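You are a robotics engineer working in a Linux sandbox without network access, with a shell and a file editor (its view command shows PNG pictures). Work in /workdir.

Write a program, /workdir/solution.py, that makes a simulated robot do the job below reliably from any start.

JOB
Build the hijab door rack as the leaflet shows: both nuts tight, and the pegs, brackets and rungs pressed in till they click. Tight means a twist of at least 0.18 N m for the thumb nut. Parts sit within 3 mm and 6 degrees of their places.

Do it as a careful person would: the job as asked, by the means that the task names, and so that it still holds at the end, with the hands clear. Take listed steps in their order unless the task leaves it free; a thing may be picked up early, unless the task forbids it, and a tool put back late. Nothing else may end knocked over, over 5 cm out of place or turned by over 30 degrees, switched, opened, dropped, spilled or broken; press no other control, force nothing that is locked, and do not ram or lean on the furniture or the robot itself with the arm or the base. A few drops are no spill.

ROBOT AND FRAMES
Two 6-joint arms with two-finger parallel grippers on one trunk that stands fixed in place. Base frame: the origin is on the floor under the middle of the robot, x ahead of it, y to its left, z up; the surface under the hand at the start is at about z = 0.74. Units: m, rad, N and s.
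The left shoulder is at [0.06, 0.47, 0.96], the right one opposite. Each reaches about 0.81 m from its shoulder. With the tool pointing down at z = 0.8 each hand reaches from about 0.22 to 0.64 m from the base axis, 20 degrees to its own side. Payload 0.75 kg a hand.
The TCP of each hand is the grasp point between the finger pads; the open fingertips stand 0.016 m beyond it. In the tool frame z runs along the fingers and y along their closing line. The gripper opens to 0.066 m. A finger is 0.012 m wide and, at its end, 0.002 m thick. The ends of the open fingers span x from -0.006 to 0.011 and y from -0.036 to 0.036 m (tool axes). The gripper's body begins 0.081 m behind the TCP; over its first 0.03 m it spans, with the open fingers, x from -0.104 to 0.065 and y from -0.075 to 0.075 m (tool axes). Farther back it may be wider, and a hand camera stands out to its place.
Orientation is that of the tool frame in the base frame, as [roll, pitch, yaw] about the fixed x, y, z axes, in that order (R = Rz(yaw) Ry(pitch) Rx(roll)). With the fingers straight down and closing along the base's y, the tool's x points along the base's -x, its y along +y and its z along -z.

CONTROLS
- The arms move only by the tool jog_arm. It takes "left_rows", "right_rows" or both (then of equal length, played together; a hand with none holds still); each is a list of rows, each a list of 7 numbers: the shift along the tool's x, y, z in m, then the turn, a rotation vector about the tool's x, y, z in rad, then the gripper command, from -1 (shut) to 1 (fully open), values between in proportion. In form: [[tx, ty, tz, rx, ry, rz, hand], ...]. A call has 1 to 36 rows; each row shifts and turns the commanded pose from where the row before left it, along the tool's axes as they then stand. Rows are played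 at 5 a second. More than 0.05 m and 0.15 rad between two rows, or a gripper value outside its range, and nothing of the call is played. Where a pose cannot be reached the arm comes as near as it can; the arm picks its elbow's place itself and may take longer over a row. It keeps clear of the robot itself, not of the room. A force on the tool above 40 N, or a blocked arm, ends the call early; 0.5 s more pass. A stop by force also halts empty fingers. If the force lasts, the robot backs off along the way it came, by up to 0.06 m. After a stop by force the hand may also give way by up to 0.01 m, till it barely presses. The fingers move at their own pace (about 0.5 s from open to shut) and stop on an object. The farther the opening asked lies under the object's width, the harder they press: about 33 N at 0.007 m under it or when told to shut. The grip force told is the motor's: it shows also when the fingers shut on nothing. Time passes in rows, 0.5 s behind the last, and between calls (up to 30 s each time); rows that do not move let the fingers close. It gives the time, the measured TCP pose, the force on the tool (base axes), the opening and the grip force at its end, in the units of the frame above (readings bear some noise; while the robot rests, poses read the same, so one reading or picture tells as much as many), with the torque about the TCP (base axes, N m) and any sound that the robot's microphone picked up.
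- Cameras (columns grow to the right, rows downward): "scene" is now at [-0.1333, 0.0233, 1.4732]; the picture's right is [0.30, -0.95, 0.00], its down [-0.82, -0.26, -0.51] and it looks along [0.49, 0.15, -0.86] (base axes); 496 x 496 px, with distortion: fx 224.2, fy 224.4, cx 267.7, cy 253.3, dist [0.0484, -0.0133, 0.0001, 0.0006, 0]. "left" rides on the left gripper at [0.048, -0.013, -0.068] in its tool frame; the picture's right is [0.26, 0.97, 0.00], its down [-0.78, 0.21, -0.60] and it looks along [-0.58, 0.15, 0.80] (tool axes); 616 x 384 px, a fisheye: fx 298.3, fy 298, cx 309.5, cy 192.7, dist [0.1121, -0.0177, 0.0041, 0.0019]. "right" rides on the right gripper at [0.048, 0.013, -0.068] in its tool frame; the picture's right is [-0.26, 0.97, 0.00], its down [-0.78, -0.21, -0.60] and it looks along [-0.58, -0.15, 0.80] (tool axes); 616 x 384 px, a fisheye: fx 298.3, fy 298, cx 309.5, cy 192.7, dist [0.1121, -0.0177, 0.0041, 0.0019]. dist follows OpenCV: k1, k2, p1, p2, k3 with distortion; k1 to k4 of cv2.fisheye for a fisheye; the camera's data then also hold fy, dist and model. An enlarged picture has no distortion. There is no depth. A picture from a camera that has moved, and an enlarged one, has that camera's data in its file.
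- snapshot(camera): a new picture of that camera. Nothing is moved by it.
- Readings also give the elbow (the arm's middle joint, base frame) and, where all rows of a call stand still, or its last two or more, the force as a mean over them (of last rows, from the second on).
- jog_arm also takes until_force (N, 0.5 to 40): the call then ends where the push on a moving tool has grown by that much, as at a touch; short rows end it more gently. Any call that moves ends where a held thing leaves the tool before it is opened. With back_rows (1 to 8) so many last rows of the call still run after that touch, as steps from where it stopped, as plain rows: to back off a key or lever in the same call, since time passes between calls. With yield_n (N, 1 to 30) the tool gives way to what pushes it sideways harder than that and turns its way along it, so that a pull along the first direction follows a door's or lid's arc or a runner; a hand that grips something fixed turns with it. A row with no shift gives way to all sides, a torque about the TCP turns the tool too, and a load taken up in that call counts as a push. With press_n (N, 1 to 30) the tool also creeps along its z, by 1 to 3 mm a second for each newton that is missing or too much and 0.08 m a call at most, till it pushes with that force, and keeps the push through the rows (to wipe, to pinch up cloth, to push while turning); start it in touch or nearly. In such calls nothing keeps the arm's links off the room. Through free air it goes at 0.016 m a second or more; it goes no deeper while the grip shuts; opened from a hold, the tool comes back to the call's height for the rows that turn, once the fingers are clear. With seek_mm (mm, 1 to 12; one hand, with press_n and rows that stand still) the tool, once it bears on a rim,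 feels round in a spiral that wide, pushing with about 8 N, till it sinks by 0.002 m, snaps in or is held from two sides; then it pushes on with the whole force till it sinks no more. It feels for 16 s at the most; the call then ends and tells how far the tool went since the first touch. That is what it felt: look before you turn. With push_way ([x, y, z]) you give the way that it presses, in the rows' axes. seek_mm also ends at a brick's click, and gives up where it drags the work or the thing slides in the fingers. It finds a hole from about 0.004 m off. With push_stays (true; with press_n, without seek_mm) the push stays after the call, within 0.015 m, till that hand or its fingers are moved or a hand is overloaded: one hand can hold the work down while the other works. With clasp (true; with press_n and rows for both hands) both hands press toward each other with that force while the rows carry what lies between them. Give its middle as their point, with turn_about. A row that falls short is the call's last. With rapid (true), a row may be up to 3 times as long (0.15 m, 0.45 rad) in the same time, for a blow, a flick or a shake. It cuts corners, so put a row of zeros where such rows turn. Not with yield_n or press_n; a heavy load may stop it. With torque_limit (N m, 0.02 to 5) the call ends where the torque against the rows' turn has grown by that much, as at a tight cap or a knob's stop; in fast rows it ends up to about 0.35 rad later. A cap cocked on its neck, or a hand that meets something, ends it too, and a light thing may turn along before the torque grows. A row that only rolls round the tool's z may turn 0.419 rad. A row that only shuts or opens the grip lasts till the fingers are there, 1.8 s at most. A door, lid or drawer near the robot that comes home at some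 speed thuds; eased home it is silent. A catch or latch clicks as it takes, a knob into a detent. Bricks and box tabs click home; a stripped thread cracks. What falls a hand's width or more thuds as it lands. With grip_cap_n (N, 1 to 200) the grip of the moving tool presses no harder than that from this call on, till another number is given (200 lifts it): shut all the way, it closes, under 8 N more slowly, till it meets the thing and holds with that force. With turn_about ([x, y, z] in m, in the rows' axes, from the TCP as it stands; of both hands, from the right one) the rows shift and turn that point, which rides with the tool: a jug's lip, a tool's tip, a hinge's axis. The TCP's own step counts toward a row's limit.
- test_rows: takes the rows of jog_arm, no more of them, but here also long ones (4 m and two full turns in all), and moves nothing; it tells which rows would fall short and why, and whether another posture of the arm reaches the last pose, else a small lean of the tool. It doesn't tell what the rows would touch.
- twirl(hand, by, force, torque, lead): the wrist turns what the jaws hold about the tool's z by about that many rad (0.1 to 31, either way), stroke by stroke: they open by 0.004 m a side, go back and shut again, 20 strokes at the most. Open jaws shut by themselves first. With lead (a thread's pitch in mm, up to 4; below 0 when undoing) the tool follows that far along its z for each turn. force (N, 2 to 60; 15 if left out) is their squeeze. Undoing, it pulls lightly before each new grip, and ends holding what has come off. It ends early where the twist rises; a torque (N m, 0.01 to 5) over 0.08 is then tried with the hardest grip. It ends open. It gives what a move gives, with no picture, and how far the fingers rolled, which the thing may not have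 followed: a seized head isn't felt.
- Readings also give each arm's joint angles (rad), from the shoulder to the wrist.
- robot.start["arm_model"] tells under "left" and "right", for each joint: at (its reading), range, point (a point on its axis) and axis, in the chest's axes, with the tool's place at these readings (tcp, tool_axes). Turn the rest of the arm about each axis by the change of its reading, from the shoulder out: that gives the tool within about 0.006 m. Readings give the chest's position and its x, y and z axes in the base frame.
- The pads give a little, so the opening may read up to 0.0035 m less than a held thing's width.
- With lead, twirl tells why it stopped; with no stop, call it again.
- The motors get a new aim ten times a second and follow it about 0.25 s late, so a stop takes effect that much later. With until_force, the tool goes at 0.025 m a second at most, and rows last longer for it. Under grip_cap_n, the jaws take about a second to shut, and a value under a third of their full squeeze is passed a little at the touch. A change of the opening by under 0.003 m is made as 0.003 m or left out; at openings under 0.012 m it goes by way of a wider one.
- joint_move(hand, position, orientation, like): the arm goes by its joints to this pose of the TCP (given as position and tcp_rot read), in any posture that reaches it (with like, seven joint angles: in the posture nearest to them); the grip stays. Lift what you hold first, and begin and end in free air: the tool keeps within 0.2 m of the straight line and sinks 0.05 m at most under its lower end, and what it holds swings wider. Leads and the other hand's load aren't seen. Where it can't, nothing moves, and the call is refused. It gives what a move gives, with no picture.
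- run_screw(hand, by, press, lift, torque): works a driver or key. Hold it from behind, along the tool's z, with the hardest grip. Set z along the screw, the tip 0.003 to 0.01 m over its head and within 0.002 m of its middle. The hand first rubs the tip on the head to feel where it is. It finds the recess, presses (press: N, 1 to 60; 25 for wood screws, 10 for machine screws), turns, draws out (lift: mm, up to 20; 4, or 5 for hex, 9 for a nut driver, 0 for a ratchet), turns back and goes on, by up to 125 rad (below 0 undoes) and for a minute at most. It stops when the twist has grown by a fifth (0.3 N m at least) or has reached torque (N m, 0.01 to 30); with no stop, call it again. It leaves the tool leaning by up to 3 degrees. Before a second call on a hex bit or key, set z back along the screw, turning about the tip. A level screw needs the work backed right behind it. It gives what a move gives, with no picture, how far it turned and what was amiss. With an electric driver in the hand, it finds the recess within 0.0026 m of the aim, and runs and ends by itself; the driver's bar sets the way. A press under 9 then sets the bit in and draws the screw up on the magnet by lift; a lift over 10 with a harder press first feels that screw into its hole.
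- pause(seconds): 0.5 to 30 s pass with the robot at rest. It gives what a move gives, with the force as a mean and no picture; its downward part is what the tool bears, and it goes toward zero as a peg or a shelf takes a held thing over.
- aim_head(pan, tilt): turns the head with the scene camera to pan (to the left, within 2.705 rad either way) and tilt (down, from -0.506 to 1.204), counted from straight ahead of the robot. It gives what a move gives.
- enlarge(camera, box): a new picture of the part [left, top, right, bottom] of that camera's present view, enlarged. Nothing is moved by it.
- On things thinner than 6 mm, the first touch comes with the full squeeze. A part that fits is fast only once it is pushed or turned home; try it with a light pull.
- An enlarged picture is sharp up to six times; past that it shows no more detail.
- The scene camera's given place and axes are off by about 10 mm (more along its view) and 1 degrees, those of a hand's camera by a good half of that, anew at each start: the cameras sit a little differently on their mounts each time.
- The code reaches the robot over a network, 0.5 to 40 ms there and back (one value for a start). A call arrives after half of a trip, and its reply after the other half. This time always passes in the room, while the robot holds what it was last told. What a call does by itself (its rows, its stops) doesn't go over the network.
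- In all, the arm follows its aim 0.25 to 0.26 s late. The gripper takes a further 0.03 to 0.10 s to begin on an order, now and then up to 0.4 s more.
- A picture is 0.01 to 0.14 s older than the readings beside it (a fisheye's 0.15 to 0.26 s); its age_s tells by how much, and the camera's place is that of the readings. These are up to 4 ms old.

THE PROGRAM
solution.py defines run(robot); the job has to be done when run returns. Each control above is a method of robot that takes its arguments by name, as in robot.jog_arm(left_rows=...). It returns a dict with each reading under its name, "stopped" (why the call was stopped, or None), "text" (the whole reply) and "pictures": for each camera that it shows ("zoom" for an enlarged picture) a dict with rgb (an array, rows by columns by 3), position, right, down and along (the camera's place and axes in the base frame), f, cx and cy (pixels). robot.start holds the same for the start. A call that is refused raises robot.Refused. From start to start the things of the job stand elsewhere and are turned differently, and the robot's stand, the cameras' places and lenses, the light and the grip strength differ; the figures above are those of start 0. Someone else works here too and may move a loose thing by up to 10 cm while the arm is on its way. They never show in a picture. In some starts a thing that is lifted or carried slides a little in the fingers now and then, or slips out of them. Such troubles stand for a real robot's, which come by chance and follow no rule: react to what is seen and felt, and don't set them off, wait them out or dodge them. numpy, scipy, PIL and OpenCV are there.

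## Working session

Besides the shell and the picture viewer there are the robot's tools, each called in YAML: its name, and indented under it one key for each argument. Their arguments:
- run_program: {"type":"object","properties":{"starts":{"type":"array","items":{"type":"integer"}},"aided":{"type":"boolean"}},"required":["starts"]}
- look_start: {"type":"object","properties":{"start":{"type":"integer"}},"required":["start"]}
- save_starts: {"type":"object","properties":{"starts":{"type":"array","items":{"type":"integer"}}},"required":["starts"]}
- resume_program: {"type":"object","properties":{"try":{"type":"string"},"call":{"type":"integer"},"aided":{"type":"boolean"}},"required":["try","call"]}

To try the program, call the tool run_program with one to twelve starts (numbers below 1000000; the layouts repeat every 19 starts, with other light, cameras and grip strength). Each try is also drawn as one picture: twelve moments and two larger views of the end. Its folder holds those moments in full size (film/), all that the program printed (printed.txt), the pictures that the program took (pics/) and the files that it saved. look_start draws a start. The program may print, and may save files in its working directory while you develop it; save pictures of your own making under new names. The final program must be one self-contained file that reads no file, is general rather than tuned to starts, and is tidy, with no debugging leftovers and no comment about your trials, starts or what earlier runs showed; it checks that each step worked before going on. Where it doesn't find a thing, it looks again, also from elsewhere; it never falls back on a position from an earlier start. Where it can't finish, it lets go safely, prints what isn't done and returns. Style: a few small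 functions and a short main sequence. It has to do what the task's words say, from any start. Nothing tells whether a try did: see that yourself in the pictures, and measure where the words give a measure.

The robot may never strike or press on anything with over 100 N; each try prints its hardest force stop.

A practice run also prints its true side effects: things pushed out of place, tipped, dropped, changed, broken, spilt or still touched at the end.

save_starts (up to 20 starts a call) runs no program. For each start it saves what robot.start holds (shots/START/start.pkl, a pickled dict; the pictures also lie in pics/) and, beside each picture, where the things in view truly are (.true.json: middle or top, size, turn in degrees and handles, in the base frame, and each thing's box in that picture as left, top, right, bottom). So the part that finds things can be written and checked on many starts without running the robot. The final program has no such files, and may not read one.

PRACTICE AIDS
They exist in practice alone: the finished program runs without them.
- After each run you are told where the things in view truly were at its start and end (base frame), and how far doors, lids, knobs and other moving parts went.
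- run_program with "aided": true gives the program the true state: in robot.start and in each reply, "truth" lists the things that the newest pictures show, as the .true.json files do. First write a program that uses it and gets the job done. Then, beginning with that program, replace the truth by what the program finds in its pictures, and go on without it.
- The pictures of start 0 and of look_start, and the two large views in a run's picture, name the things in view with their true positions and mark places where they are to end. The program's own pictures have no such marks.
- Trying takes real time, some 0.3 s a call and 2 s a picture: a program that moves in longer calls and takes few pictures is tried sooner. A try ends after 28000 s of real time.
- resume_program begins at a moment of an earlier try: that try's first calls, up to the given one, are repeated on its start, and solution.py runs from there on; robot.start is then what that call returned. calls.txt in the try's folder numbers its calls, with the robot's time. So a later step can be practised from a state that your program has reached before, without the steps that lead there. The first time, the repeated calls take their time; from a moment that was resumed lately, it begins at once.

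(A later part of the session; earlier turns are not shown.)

```bash
cd /workdir && cat dev/harness.py dev/lib.py dev/ed.py dev/sum.sh build.py dev/resume.py dev/mkstate.py && nproc && ls runs | tail -20
```

```text
import pickle as _pickle, traceback as _tb, base64 as _b64, zlib as _zlib
np.set_printoptions(linewidth=200, suppress=True, precision=2)
_NOTES = []


def note(*what):
    _NOTES.append(f'[{Logged.calls}] ' + ' '.join(f'{w:.2f}' if isinstance(w, float) else str(w) for w in what))


def show(name, view, items, scale=1.25, box=None):
    im = (255 * (np.ascontiguousarray(view.rgb) / 255.) ** 0.7).astype(np.uint8)
    im = cv2.resize(im, None, fx=scale, fy=scale, interpolation=cv2.INTER_CUBIC)
    for k, (shape, T) in enumerate(items):
        p, _ = view.samples(shape, T, 6.0 / scale)
        for u, v in (view.pixels(apply(T, p)) + 0.5) * scale - 0.5:
            cv2.circle(im, (int(round(u * 16)), int(round(v * 16))), 10, [(0, 255, 0), (255, 0, 255), (0, 255, 255)][k % 3], -1, cv2.LINE_AA, 4)
    cv2.imwrite(f'v{Logged.calls:04d}_{name}.jpg', im[..., ::-1], [cv2.IMWRITE_JPEG_QUALITY, 85])


def where(e):
    return '/'.join(f.name for f in _tb.extract_tb(e.__traceback__)[1:])


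def mm(T):
    return twist(T) / ([MM] * 3 + [DEG] * 3)


def keep(name, thing):
    _pickle.dump(thing, open(f'k{Logged.calls:04d}_{name}.pkl', 'wb'))


def save(bench, number):
    d = {k: v for k, v in bench.__dict__.items() if k not in ('robot', 'left', 'right', 'arm', 'load')}
    for k in ('fitted', 'loose'):
        d[k] = [(kind.name, T) for kind, T in d[k]]
    for k in ('left', 'right'):
        d[k] = {a: b for a, b in getattr(bench, k).__dict__.items() if a != 'robot'}
    keep(f'state{number + 1}', dict(d, arm=bench.arm and bench.arm.hand, calls=Logged.calls, number=number + 1))
    open('notes.txt', 'w').write('\n'.join(_NOTES) + '\n')


def revive(robot, d):
    bench = Bench.__new__(Bench)
    bench.__dict__.update(d, robot=robot, load=None)
    kinds = {kind.name: kind for kind, _ in STEPS}
    for k in ('fitted', 'loose'):
        setattr(bench, k, [Part(kinds[name], T) for name, T in d[k]])
    for k in ('left', 'right'):
        arm = Arm.__new__(Arm)
        arm.__dict__.update(d[k], robot=robot)
        setattr(bench, k, arm)
    bench.arm = d['arm'] and getattr(bench, d['arm'])
    Logged.calls = d['calls']
    return bench


class Logged:
    calls = 0

    def __init__(self, robot):
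        self.robot, self.start, self.Refused, self.log = robot, robot.start, robot.Refused, []
        self.truth = robot.start.get('truth')

    def __getattr__(self, name):
        if name.startswith('_'):

        def call(**args):
            try:
                reply = getattr(self.robot, name)(**args)
            except self.Refused as e:
                note('REFUSED', name, e)
                raise
            Logged.calls += 1
            self.truth = reply.get('truth') or self.truth
            self.log.append((Logged.calls, name, args, {k: v for k, v in reply.items() if k != 'pictures'}))
            known = ('time_s', 'left_', 'right_', 'chest', 'head pan', 'left joints', 'right joints', 'stops so far', 'stopped in')
            extra = [l for l in reply['text'].split('\n') if l.strip() and not l.startswith(known)]
            if name not in ('snapshot', 'enlarge') and (extra or reply['stopped']):
                note('  >>', name, reply['stopped'], extra)
            return reply
        return call

    def __getstate__(self):
        return {}

    def __setstate__(self, s):
        pass


_run = run


def run(robot):
    robot = Logged(robot)
    try:
        _run(robot)
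    except BaseException:
        note(_tb.format_exc())
        print(_tb.format_exc()[-90:])
    finally:
        open('notes.txt', 'w').write('\n'.join(_NOTES) + '\n')
        _pickle.dump(robot.log, open('log.pkl', 'wb'))
import sys,pickle,json,glob,time
exec(''.join(open(f).read() for f in sorted(glob.glob('/workdir/src/*.py'))))
exec(open('/workdir/dev/harness.py').read().split('_run = run')[0])
def load_pic(path):
    d=json.load(open(path[:-4]+'.json')); d['rgb']=cv2.imread(path)[...,::-1].copy(); return d
def arm_from(d):
    a=Arm.__new__(Arm); a.__dict__.update(d); return a
def draw(view,items,scale=1.,gamma=.7):
    im=(255*(np.ascontiguousarray(view.rgb)/255.)**gamma).astype(np.uint8)
    im=cv2.resize(im,None,fx=scale,fy=scale,interpolation=cv2.INTER_CUBIC)
    for k,(shape,T,*c) in enumerate(items):
        p,_=view.samples(shape,T,6.0/scale)
        for u,v in (view.pixels(apply(T,p))+.5)*scale-.5:
            cv2.circle(im,(int(round(u*16)),int(round(v*16))),10,c[0] if c else (0,255,0),-1,cv2.LINE_AA,4)
    return np.ascontiguousarray(im[...,::-1])
def state(path):
    return revive(None,pickle.load(open(glob.glob(path)[0],'rb')))
def sub(f,a,b):
    f='/workdir/src/'+f; s=open(f).read(); assert s.count(a)==1,(f,a,s.count(a)); open(f,'w').write(s.replace(a,b))
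def between(f,a,b,new):
    f='/workdir/src/'+f; s=open(f).read(); assert s.count(a)==1,(f,a,s.count(a)); i=s.index(a); j=s.index(b,i+1) if b else len(s); open(f,'w').write(s[:i]+new+s[j:])
A,B,C,D,P,J='a_core.py b_parts.py c_arm.py d_find.py e_plan.py f_job.py'.split()
#!/bin/bash
# summary of runs/NNN_*
for d in runs/$1_start*; do echo "== $d $(grep DONE $d/notes.txt | tail -1) tries: $(grep -E 'TRY' $d/notes.txt | awk '{printf "%s%s ", substr($3,1,2), $4}' | tr ' ' '\n' | grep -v 0$ | tr '\n' ' ')"; grep -E "TROUBLE|REFUSED|Traceback" $d/notes.txt | cut -c1-${2:-150} | awk '{k=$0; sub(/^\[[0-9]+\] /,"",k); if (k!=last) print "   " $0; last=k}' | head -${3:-6}; done
"""python3 build.py [final | exp.py ...]"""
import sys,glob,re
a=sys.argv[1:]
s=''.join(open(f).read() for f in sorted(glob.glob('/workdir/src/*.py')))
if a==['final']:
    s=''.join(l for l in s.splitlines(True) if not l.rstrip().endswith('# DEV'))
else:
    s+=''.join('\n\n'+open(f).read() for f in a)+open('/workdir/dev/harness.py').read()
compile(s,'solution.py','exec')
open('/workdir/solution.py','w').write(s)
def run(robot):
    bench = revive(robot, _pickle.loads(_zlib.decompress(_b64.b64decode(STATE))))
    for number in range(bench.number, len(STEPS)):
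        persist(bench, install, number)
    bench.use(None)
import sys,zlib,base64
open('/workdir/dev/state.py','w').write('STATE = %r\n'%base64.b64encode(zlib.compress(open(sys.argv[1],'rb').read())))
2
032_start0
032_start6
033_start0
033_start6
034_start0
034_start15
034_start18
035_start0
036_start20
036_start22
036_start23
036_start25
036_start26
036_start27
036_start30
036_start32
036_start34
036_start35
036_start36
036_start37
```

```bash
cd /workdir && cat dev/mock.py; cat dev/tw.py; ls runs/036* | head -40
```

```text
exec(open('/workdir/dev/lib.py').read())
class Rb:
    class Refused(Exception): pass
class V:
    blinds=[]; camera=np.eye(4)
show=lambda *a,**k:None; save=lambda *a:None
def call(self,control,**o):
    self.reply.update(stopped=None,text='',time_s=0.,ft_torque=[0,0,.5 if getattr(self,'slow',0) else .07],contact_force=[0,0,0])
    if hasattr(self,'plan'): self.q=self.plan
    if self.opening>0: self.gap=self.was=self.opening
    elif self.gap==self.was: self.gap=.05 if self.was==OPEN else .026 if self.was==.042 else self.was-SLACK
    self.slow=1
Arm.call=call
def bear(self,forces,point):
    if B.load and forces[0][2]<-3: self.line(up(self.goal,-.002))
Arm.bear=bear
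def press(self,t): self.snaps+=1
Arm.press=press
def look(self): v=V(); v.blinds=[]; return v
Arm.look=look
def locate(view,shape,T,pivot,spread,**k): return (pivot if sys._getframe(1).f_code.co_name=='inspect' else T),1.
def survey(b): b.use(None)
def find_missing(*a): pass
def persist(b,step,*d): return step(b,*d)
for s in map(int,sys.argv[1:]):
    r=Rb(); r.start=pickle.load(open(f'/workdir/shots/{s}/start.pkl','rb')); th={}; _NOTES.clear(); t0=time.time()
    for f in glob.glob(f'/workdir/shots/{s}/pics/*.true.json'):
        for t in json.load(open(f))['things']: th[(t['name'],tuple(t['centre']))]=t
    g=lambda n,dz=0:[shift(*t['centre'][:2],t['foot_top_z'][0]+dz)@spin(t['yaw']*DEG) for t in th.values() if t['name']==n]
    B=Bench(r); B.frame=g('rack frame')[0]; B.edge=.215 if s==15 else .25; B.clutter=np.array([[.39,-.27,.76]])
    P=sorted(g('scarf peg',.011),key=lambda T:T[0,3]); P.append(pose((P[3]-P[2])[:3,3])@P[3])
    B.loose=[Part(PLATE,T) for T in g('hanging plate')]+[Part(PEG,T) for T in P]+[Part(BRACKET,T) for T in g('rung bracket')]+[Part(RUNG,T) for T in g('rung',.009)]+[Part(NUT,shift(x,y,TABLE)) for x,y in((.3,.55),(.36,.52))]
    for a in (B.left,B.right): a.was=0; a.travel(PARK[a.hand])
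    try: draw_frame(B); A=B.frame[:2,3]; [install(B,n) for n in range(18)]; end='ok'
    except Trouble as e: end='TROUBLE '+str(e)+' '+str([f.name for f in _tb.extract_tb(e.__traceback__)][3:])
    w=[l.split() for l in _NOTES if 'FETCH' in l or 'STAGE' in l]
    print(s,f'{time.time()-t0:.0f}s',A,B.frame[:2,3],end,' '.join(f'{"S" if l[1]=="STAGE" else l[2][:2]}{l[3][0].upper()}{float(l[4]):.0f}/{float(l[-1]):.0f}' for l in w if l[2]!='nut' and (l[2]!='peg' or float(l[4])>3)),flush=True)
    if end!="ok" and len(sys.argv)<3:
        for kind,T in B.loose:
            if kind is STEPS[len(B.fitted)][0]:
                for arm in (B.left,B.right):
                    c=choose(arm,kind.grips,[T@kind.turns],B.dots(T),100); st=min(arm.strain(T@kind.turns@g).min() for g,_ in kind.grips)
                    print('    ',kind.name,T[:2,3],round(heading(T)/DEG),arm.hand,'bound',round(st,1),c and (round(c.strain,1),round(np.arccos(-c.grip[2,2])/DEG),round(c.opening/MM)))
                    if not c and st<40:
                        for g,o in kind.grips:
                            for S in T@kind.turns:
                                W=S@g
                                if arm.strain(W[None])[0]<25:
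                                    q=arm.unchain(W,arm.rest); near=apply(inv(W),B.dots(T))
                                    print('       ',apply(g,[0,0,.012])/MM,round(np.arccos(-g[2,2])/DEG),round(arm.strain(W[None])[0],1),q,arm.reaches(W),[(round((apply(W,s.corners)[:,2].min()-TABLE)/MM),round(s.depth(near).min()/MM)) for s in BODY.solids+finger_shape(o).solids])
import pickle,re,sys,glob,numpy as np
for d in sorted(glob.glob(f'runs/{sys.argv[1]}_*')):
    L=pickle.load(open(d+'/log.pkl','rb')); N=open(d+'/notes.txt').read().split('\n')
    for i,l in enumerate(N):
        if 'twists' in l:
            n1=int(l[1:l.index(']')]); n0=[int(x[1:x.index(']')]) for x in N[:i] if 'stroke' in x][-1]
            R=[r for n,_,_,r in L if n0<=n<=n1]; q=R[-1]['left_joint angles'][6]
            print(d[-2:],' '.join(f"{np.degrees(q-r['left_joint angles'][6]):.0f}:{r['left_ft_torque'][2]*100:.0f}/{r['left_finger_gap']*1e4-250:.0f}" for r in R[-9:]),'| first gap',round(R[0]['left_finger_gap']*1e4-250),'F',R[-1]['left_grip_force'])
runs/036_start20:
calls.txt
film
film.png
k0007_survey.pkl
k0032_survey.pkl
k0050_survey.pkl
k0075_state0.pkl
k0075_survey.pkl
k0119_state1.pkl
k0155_state2.pkl
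k0300_state3.pkl
k0464_state4.pkl
k0484_survey.pkl
k0530_state5.pkl
k0579_state6.pkl
k0629_state7.pkl
k0695_state8.pkl
k0749_state9.pkl
k0793_state10.pkl
k0933_state11.pkl
k1007_state12.pkl
k1051_state13.pkl
k1092_state14.pkl
k1141_state15.pkl
k1199_state16.pkl
k1345_survey.pkl
k1432_survey.pkl
k1524_survey.pkl
k1618_survey.pkl
k1706_survey.pkl
k1794_survey.pkl
k1882_survey.pkl
log.pkl
notes.txt
pics
printed.txt
solution.py
v0007_stock0.jpg
v0007_stock1.jpg
```

```bash
cd /workdir && python3 dev/tw.py 036; cat runs/036_start27/printed.txt | head -40; grep -n -E "TROUBLE" runs/036_start3[456]/notes.txt | cut -c1-170 | head -30
```

```text
20 -63:12/1 -51:11/1 -39:13/1 -27:15/1 -16:23/-1 -12:26/-1 -8:31/-1 -4:36/1 0:42/1 | first gap 1 F 32.5
20 -55:7/-1 -43:5/-1 -31:10/-1 -19:19/-1 -15:22/-1 -11:29/-1 -8:31/-1 -4:33/1 0:40/1 | first gap -1 F 33.7
22 -87:-2/2 -75:7/2 -64:6/2 -52:10/2 -40:9/2 -28:7/2 -16:19/2 -4:42/2 0:40/2 | first gap 2 F 32.4
22 -63:8/-2 -51:10/-2 -40:9/-2 -27:7/-2 -16:24/-2 -12:30/-2 -8:32/-2 -4:25/-2 0:47/-2 | first gap 2 F 32.8
23 -71:13/1 -59:14/1 -48:12/1 -36:15/1 -23:14/1 -12:25/1 -8:30/1 -4:35/1 0:42/1 | first gap 1 F 32.7
23 -72:8/17 -59:8/17 -47:20/17 -36:34/17 -32:28/21 -28:20/17 -15:-1/4 -4:42/1 0:48/1 | first gap 17 F 33.2
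25 -71:9/2 -60:3/-1 -47:5/-1 -36:4/-1 -23:11/-1 -11:27/-1 -8:29/-1 -4:42/-1 0:36/2 | first gap 2 F 32.7
25 -79:5/2 -68:4/2 -55:5/-1 -44:11/-1 -31:13/-1 -20:18/-1 -8:33/-1 -4:37/-1 0:35/2 | first gap 2 F 32.8
26 -71:11/0 -59:13/0 -47:11/0 -35:11/0 -23:19/0 -12:26/0 -8:35/0 -4:38/0 0:39/0 | first gap 0 F 33.0
26 -63:9/0 -51:9/0 -39:9/0 -27:18/0 -15:23/0 -11:27/0 -8:35/0 -4:41/0 0:48/2 | first gap 0 F 33.0
27 -79:9/19 -67:10/19 -55:9/19 -43:17/19 -31:22/19 -27:17/17 -14:1/2 -3:34/-1 0:43/1 | first gap 19 F 33.1
27 -79:9/-1 -67:8/-1 -55:9/-1 -43:9/-1 -31:10/-1 -20:14/-1 -8:32/-1 -4:23/1 0:43/1 | first gap -1 F 32.6
30 -63:8/0 -51:6/0 -39:10/0 -27:9/0 -15:19/0 -12:17/0 -8:28/0 -4:38/0 0:41/0 | first gap 0 F 33.0
30 -64:4/19 -51:15/19 -40:18/19 -36:18/19 -31:23/19 -28:23/19 -23:14/15 -11:9/0 0:39/0 | first gap 19 F 33.7
32 -80:10/20 -68:8/20 -56:14/20 -44:8/20 -32:24/20 -28:19/17 -24:18/15 -12:18/1 0:40/1 | first gap 20 F 32.0
32 -88:7/20 -75:5/20 -63:9/20 -52:11/20 -39:19/20 -27:10/17 -15:9/1 -4:39/1 0:47/1 | first gap 20 F 33.0
34 -72:10/-1 -60:10/-1 -48:5/-1 -35:12/-1 -24:15/-1 -12:25/-1 -8:24/-1 -4:40/-1 0:39/-1 | first gap 8 F 32.7
35 -55:8/1 -43:15/1 -31:15/1 -19:18/1 -16:21/1 -11:25/1 -8:30/1 -4:36/1 0:34/1 | first gap 5 F 28.2
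36 -71:7/1 -59:9/1 -48:12/1 -35:14/1 -23:16/0 -12:26/-1 -8:23/-1 -4:36/-1 0:42/0 | first gap 1 F 32.8
37 -48:8/1 -36:12/1 -24:20/1 -20:20/1 -16:22/1 -12:26/1 -8:32/1 -4:39/1 0:37/1 | first gap 1 F 32.5
37 -80:11/20 -67:7/20 -56:14/20 -44:16/20 -32:27/20 -28:22/20 -24:19/16 -12:18/1 0:46/1 | first gap 20 F 33.2
runs/036_start34/notes.txt:151:[296] TROUBLE no nut is within reach install/fetch/plan_fetch
runs/036_start34/notes.txt:153:[310] TROUBLE no nut is within reach install/fetch/plan_fetch
runs/036_start34/notes.txt:155:[324] TROUBLE no nut is within reach install/fetch/plan_fetch
runs/036_start34/notes.txt:157:[338] TROUBLE no nut is within reach install/fetch/plan_fetch
runs/036_start34/notes.txt:159:[352] TROUBLE no nut is within reach install/fetch/plan_fetch
runs/036_start34/notes.txt:161:[366] TROUBLE no nut is within reach install/fetch/plan_fetch
runs/036_start34/notes.txt:163:[380] TROUBLE no nut is within reach install/fetch/plan_fetch
runs/036_start34/notes.txt:165:[394] TROUBLE no nut is within reach install/fetch/plan_fetch
runs/036_start35/notes.txt:162:[324] TROUBLE no nut is within reach install/fetch/plan_fetch
runs/036_start35/notes.txt:164:[338] TROUBLE no nut is within reach install/fetch/plan_fetch
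runs/036_start35/notes.txt:166:[352] TROUBLE no nut is within reach install/fetch/plan_fetch
runs/036_start35/notes.txt:168:[366] TROUBLE no nut is within reach install/fetch/plan_fetch
runs/036_start35/notes.txt:170:[380] TROUBLE no nut is within reach install/fetch/plan_fetch
runs/036_start35/notes.txt:172:[394] TROUBLE no nut is within reach install/fetch/plan_fetch
runs/036_start35/notes.txt:174:[408] TROUBLE no nut is within reach install/fetch/plan_fetch
runs/036_start35/notes.txt:176:[422] TROUBLE no nut is within reach install/fetch/plan_fetch
runs/036_start36/notes.txt:159:[318] TROUBLE the nut is not where it was install/fetch/take
runs/036_start36/notes.txt:163:[337] TROUBLE no nut is within reach install/fetch/plan_fetch
runs/036_start36/notes.txt:165:[351] TROUBLE no nut is within reach install/fetch/plan_fetch
runs/036_start36/notes.txt:167:[365] TROUBLE no nut is within reach install/fetch/plan_fetch
runs/036_start36/notes.txt:169:[379] TROUBLE no nut is within reach install/fetch/plan_fetch
runs/036_start36/notes.txt:171:[393] TROUBLE no nut is within reach install/fetch/plan_fetch
runs/036_start36/notes.txt:173:[407] TROUBLE no nut is within reach install/fetch/plan_fetch
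runs/036_start36/notes.txt:175:[421] TROUBLE no nut is within reach install/fetch/plan_fetch
```

View /workdir/runs/036_start27/film.png

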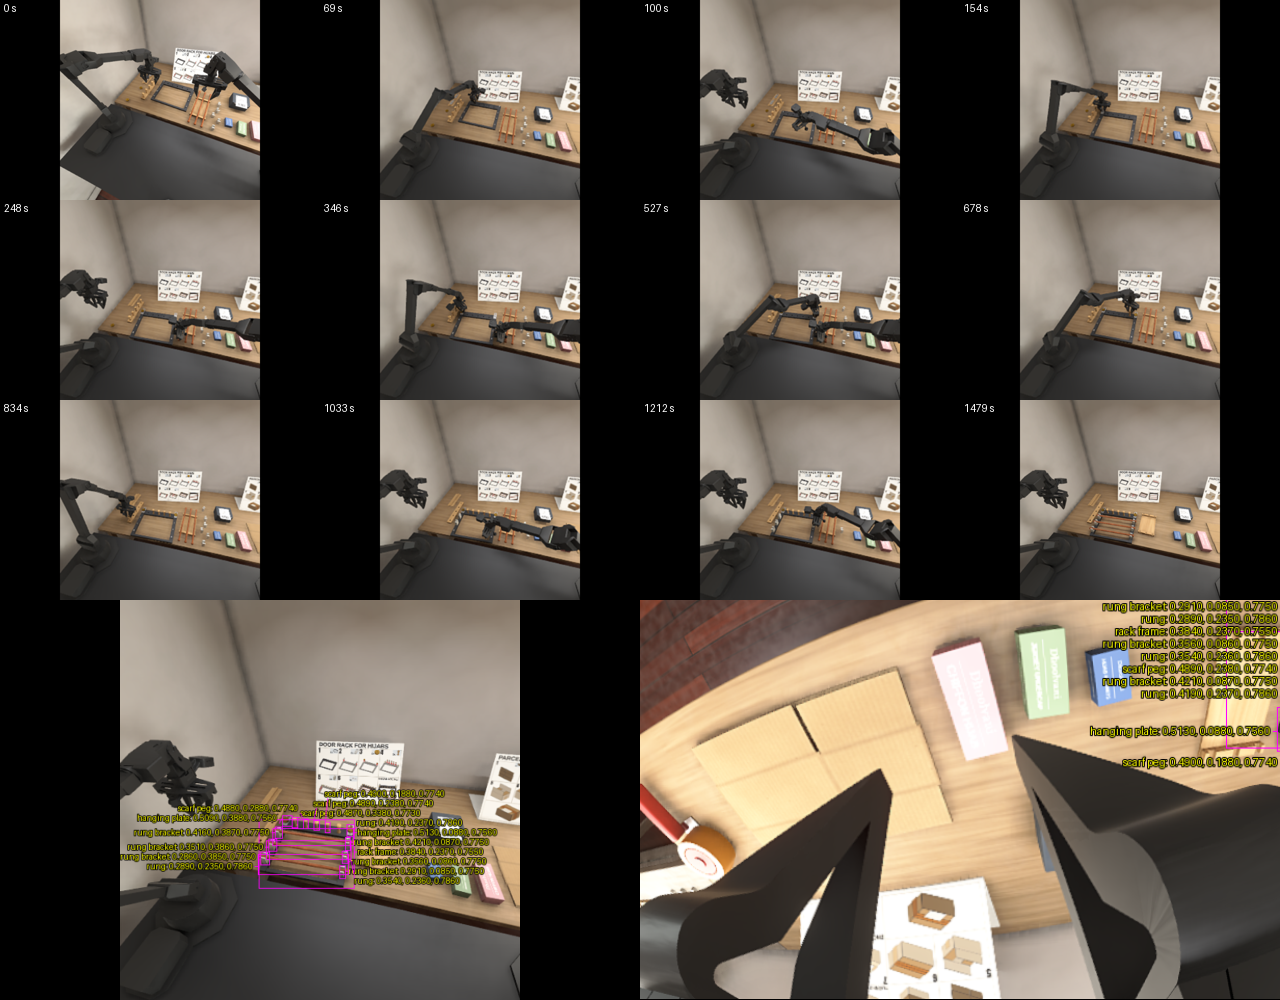

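```bash
cd /workdir && python3 - <<'E'
import glob,re,numpy as np
for d in sorted(glob.glob('runs/036_*')):
    out=[];first=True
    for l in open(d+'/notes.txt'):
        if 'gripped' in l: first=True
        m=re.match(r'\[(\d+)\] held (\w+) ([\d.]+) \[(.*)\]',l)
        if m:
            v=np.array(m[4].split(),float)
            if np.abs(v[:3]).max()>(3 if first else 1.5) or np.abs(v[3:]).max()>(8 if first else 5): out.append(f"{m[1]}{'F' if first else ''} {m[2]} {m[3]} {v.round(0).astype(int).tolist()}")
            first=False
    print(d[-2:],out)
E
grep -n -B6 -A8 "TROUBLE" runs/036_start30/notes.txt | cut -c1-160 | head -50
```

```text
20 []
22 []
23 ['1078F rung 0.79 [-1, 1, 5, -4, 1, 1]', '1096 rung 0.82 [-5, 0, 1, -1, -2, 1]', '1171F rung 0.73 [-1, -1, 6, 2, 3, 1]', '1194F rung 0.74 [1, -1, 6, 2, 3, 1]', '1217F rung 0.74 [1, -1, 6, 2, 2, 1]', '1254F rung 0.75 [0, -1, 6, 2, 2, 0]', '1280F rung 0.69 [1, -1, 5, -2, 1, 1]', '1307F rung 0.74 [1, -1, 6, 1, 2, 0]', '1329F rung 0.72 [1, -1, 5, -2, 1, 1]', '1375F rung 0.77 [1, -1, 6, 1, 2, 0]', '1396F rung 0.71 [1, -1, 5, 1, 2, 0]', '1416F rung 0.73 [1, -1, 6, 1, 2, 0]', '1437F rung 0.72 [1, -1, 4, 0, -1, 0]', '1474F rung 0.77 [1, -1, 5, 1, 3, 0]', '1495F rung 0.72 [-2, -1, 5, -2, -1, 0]', '1520F rung 0.76 [2, -1, 5, 0, 2, 0]', '1542F rung 0.73 [1, -1, 6, 2, 1, 1]', '1587F rung 0.73 [1, -1, 5, 1, 2, 0]', '1610F rung 0.69 [1, -2, 5, 1, 1, 0]', '1636F rung 0.72 [1, -1, 7, 2, 1, 0]', '1658F rung 0.74 [2, -1, 5, 0, 0, 0]', '1698F rung 0.77 [1, -1, 6, 2, 2, 0]', '1718F rung 0.69 [1, -1, 7, 2, 1, 1]', '1747F rung 0.75 [1, -1, 6, 1, 3, 0]', '1768F rung 0.70 [1, -2, 6, 1, 0, 0]', '1804F rung 0.77 [1, -1, 6, 1, 2, 0]', '1831F rung 0.72 [1, -1, 6, 1, 1, 0]', '1853F rung 0.77 [-1, -1, 5, -1, 1, 0]', '1874F rung 0.71 [-1, -1,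 6, 0, 0, 0]', '1911F rung 0.75 [1, -1, 6, 2, 2, 0]', '1932F rung 0.72 [1, -2, 5, 1, 1, 0]', '1954F rung 0.76 [1, -1, 6, 1, 2, 0]', '1975F rung 0.66 [1, -1, 6, 1, 2, 0]']
25 ['189 nut 0.83 [-1, 0, 0, 0, 0, -9]']
26 ['756 peg 0.73 [0, 0, 0, 0, 0, -5]', '1239F rung 0.79 [-6, 1, -1, 0, 1, 0]', '1251 rung 0.78 [-4, 0, 2, 3, -2, -1]']
27 ['1154F rung 0.68 [-4, -1, -3, -1, 1, 0]', '1168 rung 0.86 [-3, 0, 1, 0, 0, 0]']
30 ['1247 rung 0.82 [-2, -1, 3, 3, 0, -2]']
32 []
34 []
35 []
36 []
37 ['168F nut 0.88 [-3, 0, -1, 0, 1, -7]', '672 peg 0.73 [0, 0, 0, 0, 0, -6]']
```

```bash
cd /workdir && for d in runs/036_*; do echo "$d: $(grep -E 'TROUBLE' $d/notes.txt | grep -v -E 'within reach|bracket is not in the f|does not click' | cut -c1-90 | head -4 | tr '\n' ';')"; done; grep -l "leaves\|left the\|slipp" runs/036_*/notes.txt; grep -h -E ">> " runs/036_*/notes.txt | grep -v "heard: snap" | cut -c1-200 | head
```

```text
runs/036_start20: 
runs/036_start22: 
runs/036_start23: [1225] TROUBLE no hand can take a rung the right way install/fetch;[1338] TROUBLE no hand can take a rung the right way install/fetch;[1445] TROUBLE no hand can take a rung the right way install/fetch;[1554] TROUBLE no hand can take a rung the right way install/fetch;
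runs/036_start25: 
runs/036_start26: [313] TROUBLE stopped in row 5 (left hand): the held thing left the tool; the commanded po;[334] TROUBLE the nut is not where it was install/fetch/take;
runs/036_start27: 
runs/036_start30: 
runs/036_start32: [283] TROUBLE the nut is not where it was install/fetch/take;
runs/036_start34: 
runs/036_start35: 
runs/036_start36: [318] TROUBLE the nut is not where it was install/fetch/take;
runs/036_start37: 
runs/036_start26/notes.txt
[313]   >> jog_arm stopped in row 5 (left hand): the held thing left the tool; the commanded pose is now the measured one []
```

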